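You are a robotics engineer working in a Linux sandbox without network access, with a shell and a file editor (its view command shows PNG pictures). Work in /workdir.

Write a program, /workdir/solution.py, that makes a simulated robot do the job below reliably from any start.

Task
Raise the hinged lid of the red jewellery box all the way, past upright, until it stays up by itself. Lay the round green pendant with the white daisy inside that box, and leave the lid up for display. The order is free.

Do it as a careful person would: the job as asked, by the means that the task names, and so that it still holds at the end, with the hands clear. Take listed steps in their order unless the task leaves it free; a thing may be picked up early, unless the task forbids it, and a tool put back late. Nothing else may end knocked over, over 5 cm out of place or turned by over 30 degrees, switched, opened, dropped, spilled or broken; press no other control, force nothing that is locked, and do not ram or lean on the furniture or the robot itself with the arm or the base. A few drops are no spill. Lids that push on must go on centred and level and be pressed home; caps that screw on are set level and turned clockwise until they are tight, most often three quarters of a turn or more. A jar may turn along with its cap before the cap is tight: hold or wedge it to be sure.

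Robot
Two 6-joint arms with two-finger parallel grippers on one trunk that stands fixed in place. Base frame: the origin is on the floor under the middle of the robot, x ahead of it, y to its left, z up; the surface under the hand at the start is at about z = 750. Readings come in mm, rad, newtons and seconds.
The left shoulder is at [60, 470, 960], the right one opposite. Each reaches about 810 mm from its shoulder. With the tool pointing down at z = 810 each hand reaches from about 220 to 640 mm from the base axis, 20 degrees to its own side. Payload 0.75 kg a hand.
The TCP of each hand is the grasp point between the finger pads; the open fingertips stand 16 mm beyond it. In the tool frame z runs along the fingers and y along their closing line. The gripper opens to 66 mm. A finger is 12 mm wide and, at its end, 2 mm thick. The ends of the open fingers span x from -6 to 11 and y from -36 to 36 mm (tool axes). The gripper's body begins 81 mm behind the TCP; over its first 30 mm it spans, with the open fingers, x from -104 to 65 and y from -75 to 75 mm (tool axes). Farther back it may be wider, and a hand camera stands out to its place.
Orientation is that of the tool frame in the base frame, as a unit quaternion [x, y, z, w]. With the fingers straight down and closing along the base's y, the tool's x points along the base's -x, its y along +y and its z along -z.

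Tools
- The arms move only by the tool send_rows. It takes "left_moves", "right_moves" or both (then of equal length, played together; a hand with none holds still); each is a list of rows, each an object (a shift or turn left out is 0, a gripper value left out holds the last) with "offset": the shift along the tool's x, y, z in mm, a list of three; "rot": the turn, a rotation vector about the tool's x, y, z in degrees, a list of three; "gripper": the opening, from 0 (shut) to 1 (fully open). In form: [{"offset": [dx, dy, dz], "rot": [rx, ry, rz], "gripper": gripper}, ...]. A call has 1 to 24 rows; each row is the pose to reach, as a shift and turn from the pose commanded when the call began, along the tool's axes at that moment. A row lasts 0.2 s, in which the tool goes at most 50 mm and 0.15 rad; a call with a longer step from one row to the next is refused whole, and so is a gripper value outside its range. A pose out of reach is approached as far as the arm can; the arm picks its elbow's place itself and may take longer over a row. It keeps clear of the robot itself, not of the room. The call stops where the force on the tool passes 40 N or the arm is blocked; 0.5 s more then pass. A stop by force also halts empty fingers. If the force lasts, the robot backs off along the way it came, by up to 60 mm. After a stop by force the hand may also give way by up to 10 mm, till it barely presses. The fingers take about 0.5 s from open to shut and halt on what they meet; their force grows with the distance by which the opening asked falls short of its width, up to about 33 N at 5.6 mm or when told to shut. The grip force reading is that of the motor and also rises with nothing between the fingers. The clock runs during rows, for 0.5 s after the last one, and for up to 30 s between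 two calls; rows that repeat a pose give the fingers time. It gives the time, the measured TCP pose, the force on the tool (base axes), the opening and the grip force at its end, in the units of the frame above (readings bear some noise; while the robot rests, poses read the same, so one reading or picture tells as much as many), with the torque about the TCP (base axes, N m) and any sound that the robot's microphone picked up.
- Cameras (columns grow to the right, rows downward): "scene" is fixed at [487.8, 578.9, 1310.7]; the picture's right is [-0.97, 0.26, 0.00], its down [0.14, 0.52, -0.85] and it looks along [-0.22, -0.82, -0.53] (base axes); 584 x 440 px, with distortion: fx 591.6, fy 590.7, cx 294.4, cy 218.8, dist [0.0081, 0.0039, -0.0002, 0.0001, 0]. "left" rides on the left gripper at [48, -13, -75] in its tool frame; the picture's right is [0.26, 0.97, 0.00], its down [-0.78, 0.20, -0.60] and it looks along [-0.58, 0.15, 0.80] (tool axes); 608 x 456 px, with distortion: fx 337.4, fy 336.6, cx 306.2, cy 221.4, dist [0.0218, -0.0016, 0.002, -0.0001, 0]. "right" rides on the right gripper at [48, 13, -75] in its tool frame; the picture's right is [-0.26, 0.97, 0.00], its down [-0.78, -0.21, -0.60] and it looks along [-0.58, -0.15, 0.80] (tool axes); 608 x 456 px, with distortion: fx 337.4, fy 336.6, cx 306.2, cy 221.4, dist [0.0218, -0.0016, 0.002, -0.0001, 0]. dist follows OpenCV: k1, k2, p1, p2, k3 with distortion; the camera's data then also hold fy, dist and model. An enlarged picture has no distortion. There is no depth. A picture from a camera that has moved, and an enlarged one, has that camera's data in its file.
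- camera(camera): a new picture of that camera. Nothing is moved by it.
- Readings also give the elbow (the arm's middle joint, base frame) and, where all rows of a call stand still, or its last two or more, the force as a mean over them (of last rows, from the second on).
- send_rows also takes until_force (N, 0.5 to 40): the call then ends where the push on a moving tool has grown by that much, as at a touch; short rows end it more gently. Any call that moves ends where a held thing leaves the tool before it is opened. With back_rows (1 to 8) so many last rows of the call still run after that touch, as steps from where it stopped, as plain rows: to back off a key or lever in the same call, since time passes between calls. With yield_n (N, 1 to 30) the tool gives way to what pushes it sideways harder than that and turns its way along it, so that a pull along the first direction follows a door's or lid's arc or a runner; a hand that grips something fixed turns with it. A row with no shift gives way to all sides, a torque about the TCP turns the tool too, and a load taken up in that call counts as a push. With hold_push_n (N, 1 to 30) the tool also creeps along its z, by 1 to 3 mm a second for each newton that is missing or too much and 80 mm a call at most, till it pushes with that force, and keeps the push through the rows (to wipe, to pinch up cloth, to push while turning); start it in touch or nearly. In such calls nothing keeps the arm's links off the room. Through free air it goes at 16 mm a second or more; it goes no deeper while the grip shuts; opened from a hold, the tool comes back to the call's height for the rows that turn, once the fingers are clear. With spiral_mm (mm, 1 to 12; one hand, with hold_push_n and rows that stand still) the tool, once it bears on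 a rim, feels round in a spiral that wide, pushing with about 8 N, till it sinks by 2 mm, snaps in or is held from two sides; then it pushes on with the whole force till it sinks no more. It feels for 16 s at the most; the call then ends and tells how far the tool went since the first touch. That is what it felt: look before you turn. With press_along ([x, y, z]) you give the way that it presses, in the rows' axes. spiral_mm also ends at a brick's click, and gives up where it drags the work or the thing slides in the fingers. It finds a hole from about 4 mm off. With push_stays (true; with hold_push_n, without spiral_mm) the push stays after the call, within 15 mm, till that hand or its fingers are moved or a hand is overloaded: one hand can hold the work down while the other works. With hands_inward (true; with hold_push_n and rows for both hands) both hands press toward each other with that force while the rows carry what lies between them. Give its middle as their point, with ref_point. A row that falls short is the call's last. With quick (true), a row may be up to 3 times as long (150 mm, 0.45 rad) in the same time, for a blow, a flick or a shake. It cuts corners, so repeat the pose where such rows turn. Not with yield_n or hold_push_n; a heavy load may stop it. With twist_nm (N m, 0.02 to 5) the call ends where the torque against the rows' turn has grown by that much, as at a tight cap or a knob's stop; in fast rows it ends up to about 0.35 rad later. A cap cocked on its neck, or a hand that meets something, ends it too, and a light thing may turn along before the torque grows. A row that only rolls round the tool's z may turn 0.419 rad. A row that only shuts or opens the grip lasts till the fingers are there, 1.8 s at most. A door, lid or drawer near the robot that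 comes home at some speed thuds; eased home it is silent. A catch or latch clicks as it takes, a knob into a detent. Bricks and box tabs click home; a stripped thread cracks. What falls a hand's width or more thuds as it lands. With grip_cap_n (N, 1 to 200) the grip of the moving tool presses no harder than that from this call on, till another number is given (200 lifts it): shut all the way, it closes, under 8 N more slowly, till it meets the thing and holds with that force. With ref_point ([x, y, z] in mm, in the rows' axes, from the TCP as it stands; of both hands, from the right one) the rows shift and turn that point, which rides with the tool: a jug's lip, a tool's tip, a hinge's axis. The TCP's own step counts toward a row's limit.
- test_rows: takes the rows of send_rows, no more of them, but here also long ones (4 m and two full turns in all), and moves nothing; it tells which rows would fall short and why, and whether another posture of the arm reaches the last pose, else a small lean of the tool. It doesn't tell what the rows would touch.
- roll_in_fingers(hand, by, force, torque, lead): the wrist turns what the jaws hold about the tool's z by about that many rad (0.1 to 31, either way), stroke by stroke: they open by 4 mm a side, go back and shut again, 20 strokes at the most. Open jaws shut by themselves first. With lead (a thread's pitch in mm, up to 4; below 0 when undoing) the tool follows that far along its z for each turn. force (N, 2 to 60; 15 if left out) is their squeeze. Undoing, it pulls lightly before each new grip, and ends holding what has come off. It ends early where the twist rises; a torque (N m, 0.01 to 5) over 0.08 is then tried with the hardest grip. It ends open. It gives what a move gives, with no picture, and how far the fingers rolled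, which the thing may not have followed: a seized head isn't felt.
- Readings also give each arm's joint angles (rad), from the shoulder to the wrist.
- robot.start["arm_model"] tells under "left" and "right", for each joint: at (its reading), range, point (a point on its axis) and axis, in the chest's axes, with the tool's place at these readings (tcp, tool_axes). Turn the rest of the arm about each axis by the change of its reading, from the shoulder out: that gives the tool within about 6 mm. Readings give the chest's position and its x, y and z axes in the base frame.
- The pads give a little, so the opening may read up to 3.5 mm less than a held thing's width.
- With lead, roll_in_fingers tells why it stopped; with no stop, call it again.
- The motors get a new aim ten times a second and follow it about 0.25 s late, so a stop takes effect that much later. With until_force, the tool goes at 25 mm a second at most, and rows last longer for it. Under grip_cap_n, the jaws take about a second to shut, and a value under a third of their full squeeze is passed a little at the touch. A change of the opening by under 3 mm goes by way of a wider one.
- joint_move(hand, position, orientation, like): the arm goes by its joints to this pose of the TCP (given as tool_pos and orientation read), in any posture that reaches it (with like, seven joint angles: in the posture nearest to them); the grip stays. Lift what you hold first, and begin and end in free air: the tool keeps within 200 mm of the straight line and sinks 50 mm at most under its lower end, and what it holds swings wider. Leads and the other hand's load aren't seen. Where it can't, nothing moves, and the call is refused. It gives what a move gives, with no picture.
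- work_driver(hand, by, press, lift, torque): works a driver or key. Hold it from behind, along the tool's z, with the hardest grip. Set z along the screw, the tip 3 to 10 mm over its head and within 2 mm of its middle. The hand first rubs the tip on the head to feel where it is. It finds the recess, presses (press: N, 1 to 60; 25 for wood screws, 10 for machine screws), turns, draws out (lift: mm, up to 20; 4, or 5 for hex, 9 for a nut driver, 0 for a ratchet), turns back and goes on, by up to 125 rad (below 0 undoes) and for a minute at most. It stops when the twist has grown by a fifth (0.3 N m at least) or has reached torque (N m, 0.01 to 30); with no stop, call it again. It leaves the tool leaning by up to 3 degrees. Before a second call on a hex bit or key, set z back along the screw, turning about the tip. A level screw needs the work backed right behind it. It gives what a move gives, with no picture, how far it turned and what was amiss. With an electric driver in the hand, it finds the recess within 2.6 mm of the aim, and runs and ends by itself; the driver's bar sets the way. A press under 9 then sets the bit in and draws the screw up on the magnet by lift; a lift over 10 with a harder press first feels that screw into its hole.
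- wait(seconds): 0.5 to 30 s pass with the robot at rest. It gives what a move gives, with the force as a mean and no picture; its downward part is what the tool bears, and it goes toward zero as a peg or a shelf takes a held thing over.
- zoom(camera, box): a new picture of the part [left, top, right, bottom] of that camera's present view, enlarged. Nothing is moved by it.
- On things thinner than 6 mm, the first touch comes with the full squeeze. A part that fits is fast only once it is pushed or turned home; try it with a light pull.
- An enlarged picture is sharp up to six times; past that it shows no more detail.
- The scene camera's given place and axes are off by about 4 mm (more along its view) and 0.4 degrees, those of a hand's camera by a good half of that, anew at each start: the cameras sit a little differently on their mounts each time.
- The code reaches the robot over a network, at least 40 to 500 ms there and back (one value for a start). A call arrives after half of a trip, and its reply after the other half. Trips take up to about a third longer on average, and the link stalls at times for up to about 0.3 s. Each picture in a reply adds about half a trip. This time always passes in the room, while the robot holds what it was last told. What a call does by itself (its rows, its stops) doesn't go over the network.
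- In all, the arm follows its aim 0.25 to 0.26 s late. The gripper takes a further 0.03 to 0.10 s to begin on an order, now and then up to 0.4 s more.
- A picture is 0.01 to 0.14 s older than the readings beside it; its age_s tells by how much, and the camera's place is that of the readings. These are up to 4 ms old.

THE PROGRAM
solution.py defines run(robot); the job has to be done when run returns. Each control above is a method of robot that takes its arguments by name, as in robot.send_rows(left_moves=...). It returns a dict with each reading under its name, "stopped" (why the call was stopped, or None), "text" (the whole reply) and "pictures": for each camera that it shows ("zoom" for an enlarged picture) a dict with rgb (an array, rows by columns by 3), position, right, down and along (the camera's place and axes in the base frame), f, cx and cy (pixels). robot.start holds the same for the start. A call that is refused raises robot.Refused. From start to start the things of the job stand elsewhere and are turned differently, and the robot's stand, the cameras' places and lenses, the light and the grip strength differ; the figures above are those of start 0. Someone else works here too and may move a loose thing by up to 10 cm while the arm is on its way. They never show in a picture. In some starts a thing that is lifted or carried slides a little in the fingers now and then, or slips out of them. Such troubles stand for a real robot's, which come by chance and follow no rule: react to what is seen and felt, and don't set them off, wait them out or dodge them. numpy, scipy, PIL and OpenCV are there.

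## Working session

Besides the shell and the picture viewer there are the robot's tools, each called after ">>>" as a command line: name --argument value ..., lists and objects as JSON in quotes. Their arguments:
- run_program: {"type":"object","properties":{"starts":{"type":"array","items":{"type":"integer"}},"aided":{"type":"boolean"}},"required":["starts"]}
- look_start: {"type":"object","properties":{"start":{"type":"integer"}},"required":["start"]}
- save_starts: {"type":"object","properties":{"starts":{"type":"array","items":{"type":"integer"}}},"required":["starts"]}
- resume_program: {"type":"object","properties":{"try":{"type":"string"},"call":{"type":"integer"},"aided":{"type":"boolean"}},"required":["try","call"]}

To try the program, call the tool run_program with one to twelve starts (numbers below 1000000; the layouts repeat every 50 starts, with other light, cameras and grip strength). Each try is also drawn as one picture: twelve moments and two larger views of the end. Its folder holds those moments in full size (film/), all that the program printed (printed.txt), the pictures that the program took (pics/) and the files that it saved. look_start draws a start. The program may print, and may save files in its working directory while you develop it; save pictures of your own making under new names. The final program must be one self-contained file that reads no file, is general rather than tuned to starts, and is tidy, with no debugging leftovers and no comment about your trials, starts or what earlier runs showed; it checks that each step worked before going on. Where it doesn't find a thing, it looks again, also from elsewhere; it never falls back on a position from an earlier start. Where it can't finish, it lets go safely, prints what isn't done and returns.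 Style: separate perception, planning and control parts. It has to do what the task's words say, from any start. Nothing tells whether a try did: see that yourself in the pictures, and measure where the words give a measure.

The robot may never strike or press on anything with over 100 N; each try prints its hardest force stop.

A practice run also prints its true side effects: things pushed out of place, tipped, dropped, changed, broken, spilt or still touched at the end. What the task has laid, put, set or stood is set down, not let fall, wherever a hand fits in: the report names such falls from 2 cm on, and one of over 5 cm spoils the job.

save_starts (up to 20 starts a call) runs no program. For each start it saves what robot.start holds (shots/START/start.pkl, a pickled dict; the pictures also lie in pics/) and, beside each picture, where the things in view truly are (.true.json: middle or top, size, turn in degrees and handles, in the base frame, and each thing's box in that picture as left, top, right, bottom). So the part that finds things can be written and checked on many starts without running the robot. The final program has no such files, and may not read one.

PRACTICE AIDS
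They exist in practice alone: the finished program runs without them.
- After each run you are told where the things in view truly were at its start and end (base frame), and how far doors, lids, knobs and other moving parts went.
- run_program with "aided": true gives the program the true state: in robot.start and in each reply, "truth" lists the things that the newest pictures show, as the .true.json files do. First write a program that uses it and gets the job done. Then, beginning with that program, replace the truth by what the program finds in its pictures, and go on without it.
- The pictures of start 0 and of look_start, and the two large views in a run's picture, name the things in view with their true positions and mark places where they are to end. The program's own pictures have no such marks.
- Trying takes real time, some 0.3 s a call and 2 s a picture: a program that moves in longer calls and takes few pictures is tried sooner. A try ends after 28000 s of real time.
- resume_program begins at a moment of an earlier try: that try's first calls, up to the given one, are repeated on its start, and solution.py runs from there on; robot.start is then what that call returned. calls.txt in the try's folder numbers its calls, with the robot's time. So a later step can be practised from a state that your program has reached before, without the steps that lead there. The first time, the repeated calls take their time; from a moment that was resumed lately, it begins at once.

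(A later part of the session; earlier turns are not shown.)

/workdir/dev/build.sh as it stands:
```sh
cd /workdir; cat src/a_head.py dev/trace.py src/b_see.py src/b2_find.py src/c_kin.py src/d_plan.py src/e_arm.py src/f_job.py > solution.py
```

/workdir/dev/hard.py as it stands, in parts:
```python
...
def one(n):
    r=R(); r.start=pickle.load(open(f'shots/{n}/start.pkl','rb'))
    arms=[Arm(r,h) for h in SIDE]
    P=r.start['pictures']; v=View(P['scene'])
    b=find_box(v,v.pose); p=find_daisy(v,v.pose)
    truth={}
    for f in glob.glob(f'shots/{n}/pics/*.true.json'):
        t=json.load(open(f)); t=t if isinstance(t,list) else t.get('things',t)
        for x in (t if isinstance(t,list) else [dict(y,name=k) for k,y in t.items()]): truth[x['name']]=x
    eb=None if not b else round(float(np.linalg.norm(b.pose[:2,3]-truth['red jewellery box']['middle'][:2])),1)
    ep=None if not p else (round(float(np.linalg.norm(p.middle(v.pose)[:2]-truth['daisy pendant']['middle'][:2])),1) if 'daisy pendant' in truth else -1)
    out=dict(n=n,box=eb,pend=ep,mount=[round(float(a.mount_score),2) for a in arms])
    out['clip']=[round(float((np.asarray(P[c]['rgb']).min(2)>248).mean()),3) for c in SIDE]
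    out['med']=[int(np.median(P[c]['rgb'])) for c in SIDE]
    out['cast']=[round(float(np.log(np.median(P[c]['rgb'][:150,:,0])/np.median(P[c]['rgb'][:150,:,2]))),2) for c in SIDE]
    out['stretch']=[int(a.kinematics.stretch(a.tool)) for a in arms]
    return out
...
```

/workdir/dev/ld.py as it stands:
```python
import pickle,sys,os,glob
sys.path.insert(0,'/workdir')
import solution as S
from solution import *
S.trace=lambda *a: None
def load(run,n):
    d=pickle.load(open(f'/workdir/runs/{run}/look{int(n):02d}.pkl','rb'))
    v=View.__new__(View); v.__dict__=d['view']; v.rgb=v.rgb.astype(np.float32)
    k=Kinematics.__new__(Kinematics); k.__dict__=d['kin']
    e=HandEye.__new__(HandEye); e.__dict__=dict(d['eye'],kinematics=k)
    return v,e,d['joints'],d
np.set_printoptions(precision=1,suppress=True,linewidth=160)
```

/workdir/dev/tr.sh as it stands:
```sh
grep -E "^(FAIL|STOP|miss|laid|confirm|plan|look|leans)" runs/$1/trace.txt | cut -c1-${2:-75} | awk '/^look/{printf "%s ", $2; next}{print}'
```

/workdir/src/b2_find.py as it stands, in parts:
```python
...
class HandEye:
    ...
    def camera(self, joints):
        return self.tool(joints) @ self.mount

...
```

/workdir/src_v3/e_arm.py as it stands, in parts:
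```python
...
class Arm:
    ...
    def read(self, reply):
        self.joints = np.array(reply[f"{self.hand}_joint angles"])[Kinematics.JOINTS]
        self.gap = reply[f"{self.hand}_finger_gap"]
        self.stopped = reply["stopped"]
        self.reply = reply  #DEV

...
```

```bash
cd /workdir && head -c 500 shots/250/pics/000_scene.true.json | tr -d ' \n'; echo; python3 - <<'E'
s=open('dev/hard.py').read()
s=s.replace("truth[x['name']]=x","truth[x['name']]=dict(middle=next(v for k,v in x.items() if k.startswith(('middle','top','cent','pos'))))")
open('dev/hard.py','w').write(s)
E
export OMP_NUM_THREADS=1 OPENBLAS_NUM_THREADS=1; time python3 dev/hard.py 2>&1 | tail -45
```

```text
{"time_s":0.0,"things":[{"name":"redjewelleryboxlid","centre":[439.0,20.0,788.0],"handles":[[384.0,20.0,787.0]],"moves":"turns","axis":[0.0,1.0,0.0],"pivot":[491.0,20.0,784.0],"now":-0.0,"shut_open":[0.0,105.0],"box":[274,202,351,259]},{"name":"daisypendant","centre":[300.0,-195.0,751.0],"size":[48.0,48.0,3.0],"yaw":39.0,"tilt":0,"foot_top_z":[750.0,753.0],"box":[352,340,382,366]},{"name":"redjewelleryboxinside","top":[440.0,20.0,
box
   276 13.9 10.5 [0.92, 0.95] [0.0, 0.0] [74, 92] [0.18, 0.24] [522, 530]
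   285 13.4 12.3 [0.82, 0.97] [0.0, 0.002] [64, 92] [0.28, 0.17] [498, 531]
   211 11.8 13.2 [0.84, 0.97] [0.0, 0.0] [72, 78] [0.27, 0.28] [498, 518]
   287 11.8 14.1 [0.91, 0.97] [0.0, 0.02] [74, 112] [0.15, 0.14] [493, 516]
   280 11.5 12.4 [0.9, 0.96] [0.002, 0.032] [85, 117] [0.11, 0.24] [522, 543]
   250 11.1 6.0 [0.93, 0.95] [0.0, 0.0] [77, 85] [0.28, 0.24] [486, 488]
pend
   265 4.5 None [0.9, 0.98] [0.0, 0.0] [46, 55] [0.14, 0.22] [483, 572]
   287 11.8 14.1 [0.91, 0.97] [0.0, 0.02] [74, 112] [0.15, 0.14] [493, 516]
   211 11.8 13.2 [0.84, 0.97] [0.0, 0.0] [72, 78] [0.27, 0.28] [498, 518]
   258 10.4 12.7 [0.82, 0.97] [0.01, 0.009] [93, 98] [0.15, 0.13] [492, 519]
mount
   203 2.9 2.2 [0.8, 0.98] [0.0, 0.0] [75, 86] [0.19, 0.13] [500, 489]
   279 4.8 5.4 [0.82, 0.96] [0.0, 0.011] [76, 96] [0.22, 0.2] [518, 516]
   285 13.4 12.3 [0.82, 0.97] [0.0, 0.002] [64, 92] [0.28, 0.17] [498, 531]
   258 10.4 12.7 [0.82, 0.97] [0.01, 0.009] [93, 98] [0.15, 0.13] [492, 519]
clip
   264 6.1 7.8 [0.87, 0.99] [0.0, 0.038] [76, 119] [0.25, 0.19] [520, 483]
   280 11.5 12.4 [0.9, 0.96] [0.002, 0.032] [85, 117] [0.11, 0.24] [522, 543]
   207 1.5 2.9 [0.9, 0.96] [0.003, 0.031] [74, 111] [0.16, 0.25] [528, 497]
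dark
   265 4.5 None [0.9, 0.98] [0.0, 0.0] [46, 55] [0.14, 0.22] [483, 572]
   277 6.1 10.7 [0.88, 0.92] [0.0, 0.0] [64, 50] [0.11, 0.21] [490, 547]
   252 5.8 7.3 [0.91, 0.97] [0.0, 0.0] [55, 81] [0.14, 0.16] [521, 492]
warm
   212 4.3 5.3 [0.87, 0.97] [0.001, 0.0] [69, 83] [0.34, 0.27] [493, 540]
   273 6.3 7.1 [0.83, 0.98] [0.0, 0.0] [61, 77] [0.28, 0.33] [495, 531]
cold
   275 8.0 7.8 [0.9, 0.97] [0.003, 0.03] [88, 104] [-0.01, 0.17] [560, 498]
   251 4.6 4.3 [0.85, 0.97] [0.006, 0.0] [94, 101] [0.13, 0.0] [493, 544]
stretch
   270 10.2 10.9 [0.96, 0.97] [0.0, 0.014] [75, 86] [0.08, 0.27] [499, 584]
   265 4.5 None [0.9, 0.98] [0.0, 0.0] [46, 55] [0.14, 0.22] [483, 572]
short
   215 3.0 3.4 [0.95, 0.98] [0.0, 0.0] [64, 78] [0.17, 0.17] [472, 539]
   259 2.8 2.6 [0.92, 0.97] [0.002, 0.0] [70, 82] [0.19, 0.22] [472, 572]
real	0m40.115s
user	1m8.251s
sys	0m4.760s
```

>>> run_program --starts '[265,276,285,280,277,270,275,203,273,287]'

```text
start 265: the program ran to its end; ended at 158 s after 66 calls; force stops 0; side effects: none; picture: runs/029_start265/film.png
truly, at the start (base frame, mm): red jewellery box lid middle [389.0, 120.0, 788.0], turned to -0.0 degrees (shut 0.0, open 105.0); daisy pendant middle [216.0, -24.0, 751.0], turned 159.0 degrees; red jewellery box inside top [390.0, 120.0, 755.0], turned -90.0 degrees; half-painted pendant middle [450.0, -1.0, 751.0], turned -90.0 degrees; green paint jar middle [518.0, -70.0, 768.0], turned -98.0 degrees; red jewellery box middle [390.0, 120.0, 767.0], turned -90.0 degrees; fine paint brush middle [486.0, -120.0, 753.0], turned 117.0 degrees; green paint jar lid middle [502.0, -97.0, 755.0], turned -90.0 degrees; blue paint jar lid middle [525.0, -275.0, 785.0], turned -80.0 degrees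; red and white earring middle [597.0, -174.0, 751.0], turned 122.0 degrees; blue paint jar middle [525.0, -275.0, 768.0], turned -80.0 degrees; flat paint brush middle [405.0, 335.0, 754.0], turned -98.0 degrees; resin brush middle [438.0, 335.0, 753.0], turned -94.0 degrees; white paint jar lid middle [672.0, 55.0, 785.0], turned -98.0 degrees; wooden liner brush middle [415.0, -345.0, 753.0], turned 103.0 degrees; yellow paint jar lid middle [655.0, 128.0, 785.0], turned -68.0 degrees
truly, at the end (base frame, mm): red jewellery box lid middle [462.0, 118.0, 833.0], turned to 105.0 degrees (shut 0.0, open 105.0); daisy pendant middle [404.0, 113.0, 756.0], turned -92.0 degrees; red jewellery box inside top [394.0, 118.0, 755.0], turned -90.0 degrees; flat paint brush middle [405.0, 335.0, 754.0], turned -98.0 degrees; wooden liner brush middle [415.0, -345.0, 753.0], turned 103.0 degrees; sponge middle [430.0, -500.0, 766.0]; resin brush middle [438.0, 335.0, 753.0], turned -94.0 degrees; cotton bud middle [485.0, -360.0, 752.0], turned 70.0 degrees; cotton bud middle [508.0, -385.0, 752.0], turned 81.0 degrees; necklace middle [522.0, -462.0, 752.0], turned -90.0 degrees; blue paint jar lid middle [525.0, -275.0, 785.0], turned -80.0 degrees; blue paint jar middle [525.0, -275.0, 768.0], turned -80.0 degrees; mixing dish middle [540.0, 300.0, 763.0], turned -60.0 degrees; red jewellery box middle [394.0, 118.0, 767.0], turned -90.0 degrees; water glass middle [600.0, -365.0, 787.0], turned -90.0 degrees; fine paint brush middle [486.0, -120.0, 753.0], turned 117.0 degrees
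truly, parts that move: red jewellery box lid turns from 0 (shut) to 105 (open) degrees: -0 at the start, -0 to 105 on the way, 105 at the end; banding wheel turns from 0 (shut) to 360 (open) degrees: -0 at the start, -0 to -0 on the way, -0 at the end
Setback: the pendant has moved
Done: the lid is up and the pendant lies in the box, face up.

start 276: the program ran to its end; ended at 284 s after 187 calls; force stops 0; side effects: none; picture: runs/029_start276/film.png
truly, at the start (base frame, mm): red jewellery box lid middle [439.0, 70.0, 788.0], turned to -0.0 degrees (shut 0.0, open 105.0); daisy pendant middle [411.0, -212.0, 751.0], turned -170.0 degrees; red jewellery box inside top [440.0, 70.0, 755.0], turned -90.0 degrees; red jewellery box middle [440.0, 70.0, 767.0], turned -90.0 degrees; half-painted pendant middle [500.0, -51.0, 751.0], turned -90.0 degrees; fine paint brush middle [536.0, -170.0, 753.0], turned 117.0 degrees; green paint jar middle [568.0, -120.0, 768.0], turned -98.0 degrees; green paint jar lid middle [552.0, -147.0, 755.0], turned -90.0 degrees; flat paint brush middle [455.0, 285.0, 754.0], turned -98.0 degrees; resin brush middle [488.0, 285.0, 753.0], turned -94.0 degrees; blue paint jar lid middle [575.0, -325.0, 785.0], turned -80.0 degrees; mixing dish middle [590.0, 250.0, 763.0], turned -60.0 degrees; blue paint jar middle [575.0, -325.0, 768.0], turned -80.0 degrees; wooden liner brush middle [465.0, -395.0, 753.0], turned 103.0 degrees; red and white earring middle [647.0, -224.0, 751.0], turned 122.0 degrees
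truly, at the end (base frame, mm): red jewellery box lid middle [518.0, 72.0, 833.0], turned to 105.0 degrees (shut 0.0, open 105.0); daisy pendant middle [463.0, 56.0, 756.0], turned -115.0 degrees; red jewellery box inside top [449.0, 72.0, 755.0], turned -90.0 degrees; wooden liner brush middle [465.0, -395.0, 753.0], turned 103.0 degrees; flat paint brush middle [455.0, 285.0, 754.0], turned -98.0 degrees; pencil middle [430.0, 570.0, 754.0], turned -86.0 degrees; sponge middle [480.0, -550.0, 766.0]; yellow pendant middle [530.0, 510.0, 805.0], turned -90.0 degrees; resin brush middle [488.0, 285.0, 753.0], turned -94.0 degrees; banding wheel middle [530.0, 510.0, 798.0], turned to -0.0 degrees (shut 0.0, open 360.0); cotton bud middle [535.0, -410.0, 752.0], turned 70.0 degrees; banding wheel base middle [530.0, 510.0, 768.0], turned -90.0 degrees; blue paint jar lid middle [575.0, -325.0, 785.0], turned -80.0 degrees; cotton bud middle [558.0, -435.0, 752.0], turned 81.0 degrees; blue paint jar middle [575.0, -325.0, 768.0], turned -80.0 degrees; necklace middle [572.0, -512.0, 752.0], turned -90.0 degrees
truly, parts that move: red jewellery box lid turns from 0 (shut) to 105 (open) degrees: -0 at the start, -0 to 105 on the way, 105 at the end; banding wheel turns from 0 (shut) to 360 (open) degrees: -0 at the start, -0 to -0 on the way, -0 at the end
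Setback: the fingers missed the pendant
Setback: the fingers missed the pendant
Setback: stopped in row 4 (left hand): the held thing left the tool; the commanded pose is now the measured one
Setback: stopped in row 17 (left hand): the held thing left the tool; the commanded pose is now the measured one
Done: the lid is up and the pendant lies in the box, face up.

start 285: the program ran to its end; ended at 98 s after 57 calls; force stops 0; side effects: none; picture: runs/029_start285/film.png
truly, at the start (base frame, mm): red jewellery box lid middle [489.0, 70.0, 788.0], turned to -0.0 degrees (shut 0.0, open 105.0); daisy pendant middle [297.0, -49.0, 751.0], turned 119.0 degrees; red jewellery box inside top [490.0, 70.0, 755.0], turned -90.0 degrees; flat paint brush middle [505.0, 285.0, 754.0], turned -98.0 degrees; resin brush middle [538.0, 285.0, 753.0], turned -94.0 degrees; red jewellery box middle [490.0, 70.0, 767.0], turned -90.0 degrees; mixing dish middle [640.0, 250.0, 763.0], turned -60.0 degrees; half-painted pendant middle [550.0, -52.0, 751.0], turned -90.0 degrees; yellow pendant middle [580.0, 510.0, 805.0], turned -90.0 degrees; banding wheel middle [580.0, 510.0, 798.0], turned to -0.0 degrees (shut 0.0, open 360.0); fine paint brush middle [586.0, -170.0, 753.0], turned 117.0 degrees; green paint jar lid middle [602.0, -147.0, 755.0], turned -90.0 degrees; green paint jar middle [618.0, -120.0, 768.0], turned -98.0 degrees
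truly, at the end (base frame, mm): red jewellery box lid middle [561.0, 70.0, 833.0], turned to 105.0 degrees (shut 0.0, open 105.0); daisy pendant middle [504.0, 65.0, 756.0], turned 126.0 degrees; red jewellery box inside top [493.0, 69.0, 755.0], turned -90.0 degrees; wooden liner brush middle [515.0, -395.0, 753.0], turned 103.0 degrees; flat paint brush middle [505.0, 285.0, 754.0], turned -98.0 degrees; pencil middle [480.0, 570.0, 754.0], turned -86.0 degrees; resin brush middle [538.0, 285.0, 753.0], turned -94.0 degrees; sponge middle [530.0, -550.0, 766.0]; cotton bud middle [585.0, -410.0, 752.0], turned 70.0 degrees; cotton bud middle [608.0, -435.0, 752.0], turned 81.0 degrees; blue paint jar lid middle [625.0, -325.0, 785.0], turned -80.0 degrees; blue paint jar middle [625.0, -325.0, 768.0], turned -80.0 degrees; necklace middle [622.0, -512.0, 752.0], turned -90.0 degrees; mixing dish middle [640.0, 250.0, 763.0], turned -60.0 degrees; fine paint brush middle [586.0, -170.0, 753.0], turned 117.0 degrees; red jewellery box middle [493.0, 69.0, 767.0], turned -90.0 degrees
truly, parts that move: red jewellery box lid turns from 0 (shut) to 105 (open) degrees: -0 at the start, -0 to 105 on the way, 105 at the end; banding wheel turns from 0 (shut) to 360 (open) degrees: -0 at the start, -0 to -0 on the way, -0 at the end
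Setback: the pendant is not where it was
Done: the lid is up and the pendant lies in the box, face up.

start 280: the program ran to its end; ended at 84 s after 47 calls; force stops 0; side effects: none; picture: runs/029_start280/film.png
truly, at the start (base frame, mm): red jewellery box lid middle [439.0, 70.0, 788.0], turned to -0.0 degrees (shut 0.0, open 105.0); daisy pendant middle [326.0, -44.0, 751.0], turned -92.0 degrees; red jewellery box inside top [440.0, 70.0, 755.0], turned -90.0 degrees; half-painted pendant middle [500.0, -51.0, 751.0], turned -90.0 degrees; red jewellery box middle [440.0, 70.0, 767.0], turned -90.0 degrees; green paint jar middle [568.0, -120.0, 768.0], turned -98.0 degrees; fine paint brush middle [536.0, -170.0, 753.0], turned 117.0 degrees; green paint jar lid middle [552.0, -147.0, 755.0], turned -90.0 degrees; flat paint brush middle [455.0, 285.0, 754.0], turned -98.0 degrees; resin brush middle [488.0, 285.0, 753.0], turned -94.0 degrees; blue paint jar middle [575.0, -325.0, 768.0], turned -80.0 degrees; red and white earring middle [647.0, -224.0, 751.0], turned 122.0 degrees; wooden liner brush middle [465.0, -395.0, 753.0], turned 103.0 degrees; white paint jar lid middle [722.0, 5.0, 785.0], turned -98.0 degrees; mixing dish middle [590.0, 250.0, 763.0], turned -60.0 degrees; yellow paint jar lid middle [705.0, 78.0, 785.0], turned -68.0 degrees
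truly, at the end (base frame, mm): red jewellery box lid middle [512.0, 67.0, 833.0], turned to 105.0 degrees (shut 0.0, open 105.0); daisy pendant middle [457.0, 59.0, 756.0], turned -66.0 degrees; red jewellery box inside top [444.0, 67.0, 755.0], turned -90.0 degrees; wooden liner brush middle [465.0, -395.0, 753.0], turned 103.0 degrees; flat paint brush middle [455.0, 285.0, 754.0], turned -98.0 degrees; resin brush middle [488.0, 285.0, 753.0], turned -94.0 degrees; sponge middle [480.0, -550.0, 766.0]; cotton bud middle [535.0, -410.0, 752.0], turned 70.0 degrees; blue paint jar lid middle [575.0, -325.0, 785.0], turned -80.0 degrees; cotton bud middle [558.0, -435.0, 752.0], turned 81.0 degrees; blue paint jar middle [575.0, -325.0, 768.0], turned -80.0 degrees; necklace middle [572.0, -512.0, 752.0], turned -90.0 degrees; mixing dish middle [590.0, 250.0, 763.0], turned -60.0 degrees; fine paint brush middle [536.0, -170.0, 753.0], turned 117.0 degrees; water glass middle [650.0, -415.0, 787.0], turned -90.0 degrees; red jewellery box middle [444.0, 67.0, 767.0], turned -90.0 degrees
truly, parts that move: red jewellery box lid turns from 0 (shut) to 105 (open) degrees: -0 at the start, -0 to 105 on the way, 105 at the end
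Done: the lid is up and the pendant lies in the box, face up.

start 277: the program ran to its end; ended at 86 s after 49 calls; force stops 0; side effects: none; picture: runs/029_start277/film.png
truly, at the start (base frame, mm): red jewellery box lid middle [389.0, 120.0, 788.0], turned to -0.0 degrees (shut 0.0, open 105.0); daisy pendant middle [286.0, -151.0, 751.0], turned 172.0 degrees; red jewellery box inside top [390.0, 120.0, 755.0], turned -90.0 degrees; red jewellery box middle [390.0, 120.0, 767.0], turned -90.0 degrees; flat paint brush middle [405.0, 335.0, 754.0], turned -98.0 degrees; half-painted pendant middle [450.0, -1.0, 751.0], turned -90.0 degrees; resin brush middle [438.0, 335.0, 753.0], turned -94.0 degrees; fine paint brush middle [486.0, -120.0, 753.0], turned 117.0 degrees; green paint jar middle [518.0, -70.0, 768.0], turned -98.0 degrees; green paint jar lid middle [502.0, -97.0, 755.0], turned -90.0 degrees; mixing dish middle [540.0, 300.0, 763.0], turned -60.0 degrees; blue paint jar lid middle [525.0, -275.0, 785.0], turned -80.0 degrees; blue paint jar middle [525.0, -275.0, 768.0], turned -80.0 degrees; wooden liner brush middle [415.0, -345.0, 753.0], turned 103.0 degrees; yellow paint jar lid middle [655.0, 128.0, 785.0], turned -68.0 degrees
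truly, at the end (base frame, mm): red jewellery box lid middle [459.0, 117.0, 833.0], turned to 105.0 degrees (shut 0.0, open 105.0); daisy pendant middle [400.0, 109.0, 756.0], turned -138.0 degrees; red jewellery box inside top [391.0, 117.0, 755.0], turned -90.0 degrees; flat paint brush middle [405.0, 335.0, 754.0], turned -98.0 degrees; wooden liner brush middle [415.0, -345.0, 753.0], turned 103.0 degrees; sponge middle [430.0, -500.0, 766.0]; resin brush middle [438.0, 335.0, 753.0], turned -94.0 degrees; cotton bud middle [485.0, -360.0, 752.0], turned 70.0 degrees; cotton bud middle [508.0, -385.0, 752.0], turned 81.0 degrees; blue paint jar lid middle [525.0, -275.0, 785.0], turned -80.0 degrees; necklace middle [522.0, -462.0, 752.0], turned -90.0 degrees; blue paint jar middle [525.0, -275.0, 768.0], turned -80.0 degrees; mixing dish middle [540.0, 300.0, 763.0], turned -60.0 degrees; red jewellery box middle [391.0, 117.0, 767.0], turned -90.0 degrees; water glass middle [600.0, -365.0, 787.0], turned -90.0 degrees; fine paint brush middle [486.0, -120.0, 753.0], turned 117.0 degrees
truly, parts that move: red jewellery box lid turns from 0 (shut) to 105 (open) degrees: -0 at the start, -0 to 105 on the way, 105 at the end
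Done: the lid is up and the pendant lies in the box, face up.

start 270: the program ran to its end; ended at 179 s after 103 calls; force stops 0; side effects: none; picture: runs/029_start270/film.png
truly, at the start (base frame, mm): red jewellery box lid middle [389.0, 120.0, 788.0], turned to -0.0 degrees (shut 0.0, open 105.0); daisy pendant middle [251.0, 5.0, 751.0], turned 126.0 degrees; red jewellery box inside top [390.0, 120.0, 755.0], turned -90.0 degrees; half-painted pendant middle [450.0, -1.0, 751.0], turned -90.0 degrees; red jewellery box middle [390.0, 120.0, 767.0], turned -90.0 degrees; flat paint brush middle [405.0, 335.0, 754.0], turned -98.0 degrees; resin brush middle [438.0, 335.0, 753.0], turned -94.0 degrees; green paint jar middle [518.0, -70.0, 768.0], turned -98.0 degrees; fine paint brush middle [486.0, -120.0, 753.0], turned 117.0 degrees; green paint jar lid middle [502.0, -97.0, 755.0], turned -90.0 degrees; mixing dish middle [540.0, 300.0, 763.0], turned -60.0 degrees; yellow pendant middle [480.0, 560.0, 805.0], turned -90.0 degrees; banding wheel middle [480.0, 560.0, 798.0], turned to -0.0 degrees (shut 0.0, open 360.0); square pendant blank middle [600.0, 410.0, 752.0], turned -84.0 degrees; banding wheel base middle [480.0, 560.0, 768.0], turned -90.0 degrees; blue paint jar lid middle [525.0, -275.0, 785.0], turned -80.0 degrees
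truly, at the end (base frame, mm): red jewellery box lid middle [463.0, 114.0, 833.0], turned to 105.0 degrees (shut 0.0, open 105.0); daisy pendant middle [405.0, 105.0, 756.0], turned -139.0 degrees; red jewellery box inside top [395.0, 114.0, 755.0], turned -91.0 degrees; flat paint brush middle [405.0, 335.0, 754.0], turned -98.0 degrees; wooden liner brush middle [415.0, -345.0, 753.0], turned 103.0 degrees; resin brush middle [438.0, 335.0, 753.0], turned -94.0 degrees; sponge middle [430.0, -500.0, 766.0]; cotton bud middle [485.0, -360.0, 752.0], turned 70.0 degrees; cotton bud middle [508.0, -385.0, 752.0], turned 81.0 degrees; blue paint jar lid middle [525.0, -275.0, 785.0], turned -80.0 degrees; necklace middle [522.0, -462.0, 752.0], turned -90.0 degrees; mixing dish middle [540.0, 300.0, 763.0], turned -60.0 degrees; blue paint jar middle [525.0, -275.0, 768.0], turned -80.0 degrees; red jewellery box middle [395.0, 114.0, 767.0], turned -91.0 degrees; water glass middle [600.0, -365.0, 787.0], turned -90.0 degrees; fine paint brush middle [486.0, -120.0, 753.0], turned 117.0 degrees
truly, parts that move: red jewellery box lid turns from 0 (shut) to 105 (open) degrees: -0 at the start, -0 to 105 on the way, 105 at the end; banding wheel turns from 0 (shut) to 360 (open) degrees: -0 at the start, -0 to -0 on the way, -0 at the end; hair dryer switch slides from 0 (shut) to 24 (open) mm: -0 at the start, -0 to -0 on the way, -0 at the end
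Setback: stopped in row 8 (left hand): the held thing left the tool; the commanded pose is now the measured one
Setback: stopped in row 9 (left hand): the held thing left the tool; the commanded pose is now the measured one
Setback: stopped in row 8 (left hand): the held thing left the tool; the commanded pose is now the measured one
Done: the lid is up and the pendant lies in the box, face up.

start 275: the program ran to its end; ended at 86 s after 48 calls; force stops 0; side effects: none; picture: runs/029_start275/film.png
truly, at the start (base frame, mm): red jewellery box lid middle [389.0, 20.0, 788.0], turned to -0.0 degrees (shut 0.0, open 105.0); daisy pendant middle [286.0, -286.0, 751.0], turned 35.0 degrees; red jewellery box inside top [390.0, 20.0, 755.0], turned -90.0 degrees; half-painted pendant middle [450.0, -101.0, 751.0], turned -90.0 degrees; green paint jar middle [518.0, -170.0, 768.0], turned -98.0 degrees; fine paint brush middle [486.0, -220.0, 753.0], turned 117.0 degrees; red jewellery box middle [390.0, 20.0, 767.0], turned -90.0 degrees; green paint jar lid middle [502.0, -197.0, 755.0], turned -90.0 degrees; flat paint brush middle [405.0, 235.0, 754.0], turned -98.0 degrees; blue paint jar lid middle [525.0, -375.0, 785.0], turned -80.0 degrees; resin brush middle [438.0, 235.0, 753.0], turned -94.0 degrees; blue paint jar middle [525.0, -375.0, 768.0], turned -80.0 degrees; red and white earring middle [597.0, -274.0, 751.0], turned 122.0 degrees; mixing dish middle [540.0, 200.0, 763.0], turned -60.0 degrees; wooden liner brush middle [415.0, -445.0, 753.0], turned 103.0 degrees; white paint jar lid middle [672.0, -45.0, 785.0], turned -98.0 degrees
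truly, at the end (base frame, mm): red jewellery box lid middle [461.0, 19.0, 833.0], turned to 105.0 degrees (shut 0.0, open 105.0); daisy pendant middle [400.0, 28.0, 756.0], turned -14.0 degrees; red jewellery box inside top [393.0, 19.0, 755.0], turned -90.0 degrees; wooden liner brush middle [415.0, -445.0, 753.0], turned 103.0 degrees; banding wheel middle [480.0, 460.0, 798.0], turned to -0.0 degrees (shut 0.0, open 360.0); pencil middle [380.0, 520.0, 754.0], turned -86.0 degrees; banding wheel base middle [480.0, 460.0, 768.0], turned -90.0 degrees; flat paint brush middle [405.0, 235.0, 754.0], turned -98.0 degrees; cotton bud middle [485.0, -460.0, 752.0], turned 70.0 degrees; blue paint jar lid middle [525.0, -375.0, 785.0], turned -80.0 degrees; resin brush middle [438.0, 235.0, 753.0], turned -94.0 degrees; blue paint jar middle [525.0, -375.0, 768.0], turned -80.0 degrees; sponge middle [430.0, -600.0, 766.0]; cotton bud middle [508.0, -485.0, 752.0], turned 81.0 degrees; fine paint brush middle [486.0, -220.0, 753.0], turned 117.0 degrees; necklace middle [522.0, -562.0, 752.0], turned -90.0 degrees
truly, parts that move: red jewellery box lid turns from 0 (shut) to 105 (open) degrees: -0 at the start, -0 to 105 on the way, 105 at the end; banding wheel turns from 0 (shut) to 360 (open) degrees: -0 at the start, -0 to -0 on the way, -0 at the end
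Done: the lid is up and the pendant lies in the box, face up.

start 203: the program ran to its end; ended at 76 s after 44 calls; force stops 0; side effects: none; picture: runs/029_start203/film.png
truly, at the start (base frame, mm): red jewellery box lid middle [489.0, -30.0, 788.0], turned to -0.0 degrees (shut 0.0, open 105.0); daisy pendant middle [309.0, -126.0, 751.0], turned -148.0 degrees; red jewellery box inside top [490.0, -30.0, 755.0], turned -90.0 degrees; half-painted pendant middle [550.0, -152.0, 751.0], turned -90.0 degrees; flat paint brush middle [505.0, 185.0, 754.0], turned -98.0 degrees; red jewellery box middle [490.0, -30.0, 767.0], turned -90.0 degrees; fine paint brush middle [586.0, -270.0, 753.0], turned 117.0 degrees; green paint jar middle [618.0, -220.0, 768.0], turned -98.0 degrees; green paint jar lid middle [602.0, -247.0, 755.0], turned -90.0 degrees; resin brush middle [538.0, 185.0, 753.0], turned -94.0 degrees; blue paint jar lid middle [625.0, -425.0, 785.0], turned -80.0 degrees; blue paint jar middle [625.0, -425.0, 768.0], turned -80.0 degrees; mixing dish middle [640.0, 150.0, 763.0], turned -60.0 degrees; wooden liner brush middle [515.0, -495.0, 753.0], turned 103.0 degrees; red and white earring middle [697.0, -324.0, 751.0], turned 122.0 degrees; yellow pendant middle [580.0, 410.0, 805.0], turned -90.0 degrees
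truly, at the end (base frame, mm): red jewellery box lid middle [560.0, -27.0, 834.0], turned to 103.4 degrees (shut 0.0, open 105.0); daisy pendant middle [497.0, -16.0, 756.0], turned -157.0 degrees; red jewellery box inside top [493.0, -27.0, 755.0], turned -89.0 degrees; pencil middle [480.0, 470.0, 754.0], turned -86.0 degrees; wooden liner brush middle [515.0, -495.0, 753.0], turned 103.0 degrees; yellow pendant middle [580.0, 410.0, 805.0], turned -90.0 degrees; banding wheel middle [580.0, 410.0, 798.0], turned to -0.0 degrees (shut 0.0, open 360.0); banding wheel base middle [580.0, 410.0, 768.0], turned -90.0 degrees; flat paint brush middle [505.0, 185.0, 754.0], turned -98.0 degrees; blue paint jar lid middle [625.0, -425.0, 785.0], turned -80.0 degrees; cotton bud middle [585.0, -510.0, 752.0], turned 70.0 degrees; fine paint brush middle [586.0, -270.0, 753.0], turned 117.0 degrees; resin brush middle [538.0, 185.0, 753.0], turned -94.0 degrees; blue paint jar middle [625.0, -425.0, 768.0], turned -80.0 degrees; sponge middle [530.0, -650.0, 766.0]; green paint jar lid middle [602.0, -247.0, 755.0], turned -90.0 degrees
truly, parts that move: red jewellery box lid turns from 0 (shut) to 105 (open) degrees: -0 at the start, -0 to 105 on the way, 103.4 at the end; banding wheel turns from 0 (shut) to 360 (open) degrees: -0 at the start, -0 to -0 on the way, -0 at the end
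Done: the lid is up and the pendant lies in the box, face up.

start 273: the program ran to its end; ended at 103 s after 49 calls; force stops 0; side effects: none; picture: runs/029_start273/film.png
truly, at the start (base frame, mm): red jewellery box lid middle [389.0, 70.0, 788.0], turned to -0.0 degrees (shut 0.0, open 105.0); daisy pendant middle [221.0, -42.0, 751.0], turned 60.0 degrees; red jewellery box inside top [390.0, 70.0, 755.0], turned -90.0 degrees; half-painted pendant middle [450.0, -51.0, 751.0], turned -90.0 degrees; red jewellery box middle [390.0, 70.0, 767.0], turned -90.0 degrees; green paint jar middle [518.0, -120.0, 768.0], turned -98.0 degrees; fine paint brush middle [486.0, -170.0, 753.0], turned 117.0 degrees; green paint jar lid middle [502.0, -147.0, 755.0], turned -90.0 degrees; flat paint brush middle [405.0, 285.0, 754.0], turned -98.0 degrees; resin brush middle [438.0, 285.0, 753.0], turned -94.0 degrees; red and white earring middle [597.0, -224.0, 751.0], turned 122.0 degrees; white paint jar lid middle [672.0, 5.0, 785.0], turned -98.0 degrees; wooden liner brush middle [415.0, -395.0, 753.0], turned 103.0 degrees; mixing dish middle [540.0, 250.0, 763.0], turned -60.0 degrees; yellow paint jar lid middle [655.0, 78.0, 785.0], turned -68.0 degrees; white paint jar middle [672.0, 5.0, 768.0], turned -98.0 degrees
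truly, at the end (base frame, mm): red jewellery box lid middle [468.0, 66.0, 833.0], turned to 105.0 degrees (shut 0.0, open 105.0); daisy pendant middle [412.0, 73.0, 756.0], turned -58.0 degrees; red jewellery box inside top [400.0, 66.0, 755.0], turned -90.0 degrees; wooden liner brush middle [415.0, -395.0, 753.0], turned 103.0 degrees; flat paint brush middle [405.0, 285.0, 754.0], turned -98.0 degrees; resin brush middle [438.0, 285.0, 753.0], turned -94.0 degrees; sponge middle [430.0, -550.0, 766.0]; cotton bud middle [485.0, -410.0, 752.0], turned 70.0 degrees; blue paint jar lid middle [525.0, -325.0, 785.0], turned -80.0 degrees; cotton bud middle [508.0, -435.0, 752.0], turned 81.0 degrees; blue paint jar middle [525.0, -325.0, 768.0], turned -80.0 degrees; necklace middle [522.0, -512.0, 752.0], turned -90.0 degrees; mixing dish middle [540.0, 250.0, 763.0], turned -60.0 degrees; water glass middle [600.0, -415.0, 787.0], turned -90.0 degrees; fine paint brush middle [486.0, -170.0, 753.0], turned 117.0 degrees; green paint jar lid middle [502.0, -147.0, 755.0], turned -90.0 degrees
truly, parts that move: red jewellery box lid turns from 0 (shut) to 105 (open) degrees: -0 at the start, -0 to 105 on the way, 105 at the end; banding wheel turns from 0 (shut) to 360 (open) degrees: -0 at the start, -0 to -0 on the way, -0 at the end
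Done: the lid is up and the pendant lies in the box, face up.

start 287: the program ran to its end; ended at 92 s after 56 calls; force stops 0; side effects: none; picture: runs/029_start287/film.png
truly, at the start (base frame, mm): red jewellery box lid middle [489.0, 70.0, 788.0], turned to -0.0 degrees (shut 0.0, open 105.0); daisy pendant middle [304.0, -59.0, 751.0], turned -7.0 degrees; red jewellery box inside top [490.0, 70.0, 755.0], turned -90.0 degrees; half-painted pendant middle [550.0, -51.0, 751.0], turned -90.0 degrees; red jewellery box middle [490.0, 70.0, 767.0], turned -90.0 degrees; fine paint brush middle [586.0, -170.0, 753.0], turned 117.0 degrees; green paint jar lid middle [602.0, -147.0, 755.0], turned -90.0 degrees; green paint jar middle [618.0, -120.0, 768.0], turned -98.0 degrees; flat paint brush middle [505.0, 285.0, 754.0], turned -98.0 degrees; resin brush middle [538.0, 285.0, 753.0], turned -94.0 degrees; blue paint jar lid middle [625.0, -325.0, 785.0], turned -80.0 degrees; wooden liner brush middle [515.0, -395.0, 753.0], turned 103.0 degrees; blue paint jar middle [625.0, -325.0, 768.0], turned -80.0 degrees
truly, at the end (base frame, mm): red jewellery box lid middle [570.0, 73.0, 833.0], turned to 104.4 degrees (shut 0.0, open 105.0); daisy pendant middle [514.0, 63.0, 756.0], turned 80.0 degrees; red jewellery box inside top [503.0, 72.0, 755.0], turned -90.0 degrees; wooden liner brush middle [515.0, -395.0, 753.0], turned 103.0 degrees; flat paint brush middle [505.0, 285.0, 754.0], turned -98.0 degrees; sponge middle [530.0, -550.0, 766.0]; resin brush middle [538.0, 285.0, 753.0], turned -94.0 degrees; cotton bud middle [585.0, -410.0, 752.0], turned 70.0 degrees; cotton bud middle [608.0, -435.0, 752.0], turned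 81.0 degrees; blue paint jar lid middle [625.0, -325.0, 785.0], turned -80.0 degrees; blue paint jar middle [625.0, -325.0, 768.0], turned -80.0 degrees; necklace middle [622.0, -512.0, 752.0], turned -90.0 degrees; fine paint brush middle [586.0, -170.0, 753.0], turned 117.0 degrees
truly, parts that move: red jewellery box lid turns from 0 (shut) to 105 (open) degrees: -0 at the start, -0 to 104.4 on the way, 104.4 at the end
Setback: the pendant is not where it was
Done: the lid is up and the pendant lies in the box, face up.
```

```bash
cd /workdir && cp solution.py final_v1.py && sed -n '20,70p' runs/029_start276/calls.txt | cut -c1-90; ls runs/029_start276/pics | grep png | wc -l; sh dev/build.sh
```

```text
20 40.9 s camera
21 45.6 s send_rows
22 49.5 s send_rows
23 49.7 s camera
24 52.7 s send_rows
25 52.9 s camera
26 56.3 s send_rows
27 56.5 s camera
28 58.6 s send_rows
29 58.8 s camera
30 60.4 s send_rows
31 61.9 s send_rows
32 63.2 s send_rows
33 64.5 s send_rows
34 64.7 s camera
35 67.2 s send_rows
36 70.5 s send_rows
37 72.4 s send_rows
38 73.8 s send_rows
39 75.1 s send_rows
40 76.6 s send_rows
41 79.3 s send_rows
42 83.4 s send_rows
43 86.5 s send_rows
44 86.7 s camera
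45 89.3 s send_rows
46 89.5 s camera
47 91.8 s send_rows
48 92.0 s camera
49 94.1 s send_rows
50 94.3 s camera
51 95.8 s send_rows
52 97.1 s send_rows
53 98.6 s send_rows
54 99.9 s send_rows
55 101.2 s send_rows
56 101.4 s camera
57 103.3 s send_rows
58 104.8 s send_rows
59 105.0 s camera
60 106.8 s send_rows
61 108.1 s send_rows
62 109.4 s send_rows
63 109.5 s camera
64 113.5 s send_rows
65 115.8 s send_rows
66 117.9 s send_rows
67 118.1 s camera
68 120.1 s send_rows
69 120.3 s camera
70 122.6 s send_rows
51
```

>>> run_program --starts '[276]'

```text
start 276: the program ran to its end; ended at 143 s after 77 calls; force stops 0; side effects: none; picture: runs/030_start276/film.png
truly, at the start (base frame, mm): red jewellery box lid middle [439.0, 70.0, 788.0], turned to -0.0 degrees (shut 0.0, open 105.0); daisy pendant middle [411.0, -212.0, 751.0], turned -170.0 degrees; red jewellery box inside top [440.0, 70.0, 755.0], turned -90.0 degrees; red jewellery box middle [440.0, 70.0, 767.0], turned -90.0 degrees; half-painted pendant middle [500.0, -51.0, 751.0], turned -90.0 degrees; fine paint brush middle [536.0, -170.0, 753.0], turned 117.0 degrees; green paint jar middle [568.0, -120.0, 768.0], turned -98.0 degrees; green paint jar lid middle [552.0, -147.0, 755.0], turned -90.0 degrees; flat paint brush middle [455.0, 285.0, 754.0], turned -98.0 degrees; resin brush middle [488.0, 285.0, 753.0], turned -94.0 degrees; blue paint jar lid middle [575.0, -325.0, 785.0], turned -80.0 degrees; mixing dish middle [590.0, 250.0, 763.0], turned -60.0 degrees; blue paint jar middle [575.0, -325.0, 768.0], turned -80.0 degrees; wooden liner brush middle [465.0, -395.0, 753.0], turned 103.0 degrees; red and white earring middle [647.0, -224.0, 751.0], turned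 122.0 degrees
truly, at the end (base frame, mm): red jewellery box lid middle [513.0, 69.0, 834.0], turned to 103.6 degrees (shut 0.0, open 105.0); daisy pendant middle [458.0, 61.0, 756.0], turned -146.0 degrees; red jewellery box inside top [446.0, 69.0, 755.0], turned -90.0 degrees; wooden liner brush middle [465.0, -395.0, 753.0], turned 103.0 degrees; flat paint brush middle [455.0, 285.0, 754.0], turned -98.0 degrees; pencil middle [430.0, 570.0, 754.0], turned -86.0 degrees; sponge middle [480.0, -550.0, 766.0]; yellow pendant middle [530.0, 510.0, 805.0], turned -90.0 degrees; resin brush middle [488.0, 285.0, 753.0], turned -94.0 degrees; banding wheel middle [530.0, 510.0, 798.0], turned to -0.0 degrees (shut 0.0, open 360.0); cotton bud middle [535.0, -410.0, 752.0], turned 70.0 degrees; banding wheel base middle [530.0, 510.0, 768.0], turned -90.0 degrees; blue paint jar lid middle [575.0, -325.0, 785.0], turned -80.0 degrees; cotton bud middle [558.0, -435.0, 752.0], turned 81.0 degrees; blue paint jar middle [575.0, -325.0, 768.0], turned -80.0 degrees; necklace middle [572.0, -512.0, 752.0], turned -90.0 degrees
truly, parts that move: red jewellery box lid turns from 0 (shut) to 105 (open) degrees: -0 at the start, -0 to 105 on the way, 103.6 at the end; banding wheel turns from 0 (shut) to 360 (open) degrees: -0 at the start, -0 to -0 on the way, -0 at the end
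Done: the lid is up and the pendant lies in the box, face up.
```

```bash
cd /workdir && ls runs/029_start276/pics | grep png | tr '\n' ' '; sed -n '71,125p' runs/029_start276/calls.txt | awk '{printf "%s:%s:%s ",$1,$2,substr($4,1,3)}'; echo; sh dev/tr.sh 030_start276
```

```text
000_left.png 000_right.png 000_scene.png 001_scene.png 007_left.png 010_left.png 012_left.png 026_left.png 030_right.png 032_right.png 035_right.png 037_right.png 043_right.png 057_left.png 059_left.png 062_left.png 064_left.png 071_left.png 075_left.png 080_left.png 085_left.png 087_left.png 090_left.png 092_left.png 100_left.png 104_left.png 112_left.png 115_left.png 121_left.png 126_left.png 128_left.png 130_left.png 133_left.png 140_left.png 144_left.png 150_left.png 154_left.png 159_left.png 166_left.png 168_left.png 171_left.png 177_left.png 184_left.png 186_left.png 188_left.png 191_left.png 198_left.png 201_left.png 207_left.png 210_left.png 219_left.png 71:122.8:cam 72:125.0:sen 73:125.2:cam 74:126.8:sen 75:128.3:sen 76:129.6:sen 77:130.9:sen 78:132.2:sen 79:133.5:sen 80:133.7:cam 81:135.8:sen 82:137.3:sen 83:137.5:cam 84:139.2:sen 85:140.7:sen 86:142.0:sen 87:143.3:sen 88:144.6:sen 89:145.9:sen 90:146.1:cam 91:148.2:sen 92:149.8:sen 93:149.9:cam 94:151.9:sen 95:153.2:sen 96:154.5:sen 97:155.8:sen 98:156.0:cam 99:160.0:sen 100:162.3:sen 101:164.4:sen 102:164.6:cam 103:166.7:sen 104:166.9:cam 105:169.2:sen 106:169.4:cam 107:171.5:sen 108:171.7:cam 109:173.3:sen 110:174.8:sen 111:176.1:sen 112:177.4:sen 113:178.8:sen 114:180.0:sen 115:180.2:cam 116:182.3:sen 117:183.8:sen 118:184.0:cam 119:185.8:sen 120:187.3:sen 121:188.6:sen 122:189.9:sen 123:191.2:sen 124:191.4:cam 125:193.4:sen 
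0 leans [30.0 45.0 30.0] 0.05
1 2 3 plan right 40.19 0 68.72 [-95.0 -150.0 0.0] 40.00 0 False
4 5 plan right 40.27 0 71.19 [-95.0 -150.0 0.0] 40.00 0 False
6 7 8 miss [-1.9 1.3 -0.4]
laid [-2.5 -1.7 -0.6 -0.6 0.5 -0.1]
9 plan left -59.73 20 38.00 [8.0 -4.0 5.0] -40 20 True
10 11 plan left -59.78 20 36.84 [8.0 -4.0 5.0] -40 20 True
12 13 14 miss [-2.8 0.2 -1.5]
15 16 miss [-1.8 -0.6 -0.4]
17 laid [-3.4 3.9 -3.0 0.5 0.7 0.1]
18 19 confirm [10.4 -5.5 5.0] 104.63
```

```bash
cd /workdir && python3 - <<'E'
import cv2,numpy as np
ims=[]
for n in (64,71,80,85,90,92,100,121,126,133,140,159):
    im=cv2.resize(cv2.imread(f'runs/029_start276/pics/{n:03d}_left.png')[0:330,90:530],(352,264),interpolation=cv2.INTER_AREA); cv2.putText(im,str(n),(5,20),0,0.6,(0,255,255),2); ims.append(im)
cv2.imwrite('dev/m.png',np.vstack([np.hstack(ims[i:i+4]) for i in range(0,12,4)]))
E
cp solution.py /tmp/dev_solution.py; cat > solution.py <<'E'
def run(robot):
    print(robot.start["text"][:700])
    robot.camera(camera="left")
E
```

```text
(no output)
```

View /workdir/dev/m.png

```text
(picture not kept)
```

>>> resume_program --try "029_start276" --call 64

```text
start 276: the program ran to its end; ended at 114 s after 1 calls; force stops 0; side effects: none; picture: runs/031_start276/film.png
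truly, at the start (base frame, mm): red jewellery box lid middle [439.0, 70.0, 788.0], turned to -0.0 degrees (shut 0.0, open 105.0); daisy pendant middle [411.0, -212.0, 751.0], turned -170.0 degrees; red jewellery box inside top [440.0, 70.0, 755.0], turned -90.0 degrees; red jewellery box middle [440.0, 70.0, 767.0], turned -90.0 degrees; half-painted pendant middle [500.0, -51.0, 751.0], turned -90.0 degrees; fine paint brush middle [536.0, -170.0, 753.0], turned 117.0 degrees; green paint jar middle [568.0, -120.0, 768.0], turned -98.0 degrees; green paint jar lid middle [552.0, -147.0, 755.0], turned -90.0 degrees; flat paint brush middle [455.0, 285.0, 754.0], turned -98.0 degrees; resin brush middle [488.0, 285.0, 753.0], turned -94.0 degrees; blue paint jar lid middle [575.0, -325.0, 785.0], turned -80.0 degrees; mixing dish middle [590.0, 250.0, 763.0], turned -60.0 degrees; blue paint jar middle [575.0, -325.0, 768.0], turned -80.0 degrees; wooden liner brush middle [465.0, -395.0, 753.0], turned 103.0 degrees; red and white earring middle [647.0, -224.0, 751.0], turned 122.0 degrees
truly, at the end (base frame, mm): red jewellery box lid middle [517.0, 72.0, 833.0], turned to 104.9 degrees (shut 0.0, open 105.0); daisy pendant middle [359.0, -76.0, 751.0], turned -168.0 degrees; red jewellery box inside top [449.0, 72.0, 755.0], turned -90.0 degrees; half-painted pendant middle [500.0, -51.0, 751.0], turned -90.0 degrees; red jewellery box middle [449.0, 72.0, 767.0], turned -90.0 degrees; fine paint brush middle [536.0, -170.0, 753.0], turned 117.0 degrees; green paint jar lid middle [552.0, -147.0, 755.0], turned -90.0 degrees; green paint jar middle [568.0, -120.0, 768.0], turned -98.0 degrees; wooden liner brush middle [465.0, -395.0, 753.0], turned 103.0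 degrees; sponge middle [480.0, -550.0, 766.0]; red and white earring middle [647.0, -224.0, 751.0], turned 122.0 degrees; blue paint jar middle [575.0, -325.0, 768.0], turned -80.0 degrees; blue paint jar lid middle [575.0, -325.0, 785.0], turned -80.0 degrees; cotton bud middle [535.0, -410.0, 752.0], turned 70.0 degrees; cotton bud middle [558.0, -435.0, 752.0], turned 81.0 degrees; white paint jar middle [722.0, 5.0, 768.0], turned -98.0 degrees
truly, parts that move: red jewellery box lid turns from 0 (shut) to 105 (open) degrees: -0 at the start, -0 to 104.9 on the way, 104.9 at the end; banding wheel turns from 0 (shut) to 360 (open) degrees: -0 at the start, -0 to -0 on the way, -0 at the end
t: 113.5
left_tool_pos: [359.8, -73.2, 774.4]
left_orientation: [0.483, 0.859, -0.098, 0.137]
left_contact_force: [2.7, -5.3, 1.3]
left_mean force: [-0.64, 0.01, 1.35]
left_wrist_torque: [0.33, 0.09, 0.0]
left_finger_gap: 0.1
left_grasp_force: 2.6
left_joint angles: [1.058, 0.958, 0.0, 1.026, 0.035, 0.819, 0.014]
left_elbow: [198.4, 223.0, 1085.1]
right_tool_pos: [282.6, -396.5, 976.8]
right_orientation: [-0.184, 0.982, 0.014, 0.048]
right_contact_force: [4.4, 2.2, -1.5]
right_mean force: [3.89, 1.51, -1.26]
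right_wrist_torque: [-0.02, -0.09, -0.02]
right_finger_gap: 66.2
right_grasp_force: 0.1
right_joint angles: [0.307, -0.44, 0.0, 2.285, 0.016, 1.199, -0.07]
right_elbow: [-11.8, -490.9, 1
```

```bash
cd /workdir && cp final_v1.py solution.py; ls runs | tail -2
```

```text
030_start276
031_start276
```

```bash
cd /workdir && ls runs/031_start276/pics | tail -4; python3 - <<'E'
import cv2,numpy as np,glob
a=cv2.imread('runs/029_start276/pics/080_left.png')[60:260,170:450]
b=cv2.imread(sorted(glob.glob('runs/031_start276/pics/*left.png'))[-1])[60:260,170:450]
cv2.imwrite('dev/m.png',cv2.resize(np.hstack([a,b]),None,fx=2.2,fy=2.2,interpolation=cv2.INTER_CUBIC))
E
grep -n -A32 '^look 12' runs/030_start276/trace.txt | grep -v disc | cut -c1-130
```

```text
083_left.json
083_left.png
69:look 12 left 98.80 [356.5 -84.1 775.1]
71-pendant 1.00 1.02 [354.4 -81.7 752.3] [1.0 0.3 0.2 -2.0 -1.9 0.7 448.4 65.9 0.1 749.3] [-0.0 -0.0 -0.5 0.0 -0.1 0.0]
72-follow left [355.8 -84.6 759.8] [-0.2 0.9 -3.0 0.3 0.4 0.0] 62.10 [-11.1 20.3 4.3] 556.33
73-look 13 left 101.10 [356.3 -85.1 759.3]
75-pendant 1.00 0.78 [355.1 -81.4 752.3] [1.0 0.3 0.2 -2.1 -2.0 0.7 448.9 66.1 0.1 749.3] [-0.0 -0.0 -0.3 0.0 -0.1 0.0]
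76-settle left [355.7 -84.1 757.1] [0.5 0.6 -0.8 0.2 -0.2 0.2]
77-follow left [356.8 -83.2 752.7] [-0.5 -0.2 -1.9 -0.0 0.1 0.1] 62.10 [-1.4 3.5 4.2] 556.89
78-probe left [357.0 -83.6 751.1] [-0.7 0.2 0.3 0.2 0.2 0.1] [3.7 -3.8 6.0]
79-probe left [357.0 -83.6 751.1] [-0.7 0.2 0.3 0.2 0.2 0.1] [-4.3 8.2 8.7]
80-relax left [357.1 -85.2 753.2] [-5.0 9.3 0.5]
81-look 14 left 108.30 [357.4 -85.9 752.6]
83-pendant 1.00 0.52 [355.4 -81.2 752.3] [1.0 0.3 0.2 -2.2 -2.0 0.6 449.1 66.4 0.1 749.3] [-0.0 -0.0 -0.0 0.1 -0.1 0.0]
84-miss [-2.8 0.2 -1.5]
85-follow left [356.1 -84.1 764.3] [1.4 -1.5 0.5 -0.3 -0.3 0.2] 61.70 [6.3 -9.5 -7.6] 557.51
86-follow left [356.2 -81.4 757.0] [-0.3 -0.6 -0.1 0.2 0.2 0.0] 61.70 [2.7 -6.1 2.9] 554.14
87-look 15 left 112.00 [356.7 -82.0 756.0]
89-pendant 1.00 0.53 [355.6 -80.9 752.3] [1.0 0.3 0.2 -2.2 -2.1 0.6 449.3 66.6 0.0 749.3] [-0.0 -0.0 0.0 0.0 -0.1 -0.0]
90-follow left [356.8 -81.5 753.6] [-0.5 -0.1 -2.7 -0.0 0.2 0.0] 61.70 [-13.0 21.2 4.2] 555.32
91-probe left [357.5 -82.8 752.3] [-1.2 1.2 -1.0 0.1 0.2 0.0] [-7.9 13.3 5.5]
92-probe left [357.2 -83.0 752.3] [-1.0 1.3 -1.0 0.1 0.2 0.0] [-10.0 16.2 5.9]
93-relax left [357.2 -83.8 751.7] [-2.3 7.8 0.5]
94-look 16 left 117.80 [358.2 -84.2 751.7]
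96-pendant 1.00 0.42 [355.9 -80.8 752.3] [1.0 0.3 0.3 -2.2 -2.1 0.6 449.4 66.7 0.0 749.3] [-0.0 -0.0 0.0 0.0 -0.1 0.0]
97-miss [-1.8 -0.6 -0.4]
98-gap left [358.8 -84.6 753.1] 47.20 18.60 [-0.4 1.7 -0.5]
99-follow left [349.9 64.6 792.6] [-0.5 -0.2 0.2 0.0 -0.1 0.0] 47.20 [7.9 -15.1 -8.5] 443.47
100-look 17 left 123.70 [350.2 64.5 791.8]
101-box 1.00 1.00 0.00 1.34 104.21 0 [1.0 0.4 0.2 -2.3 -2.1 0.7 450.9 67.2 -0.6 748.7] [-0.1 -0.0 0.6 -0.0 0.0 0.0]
```

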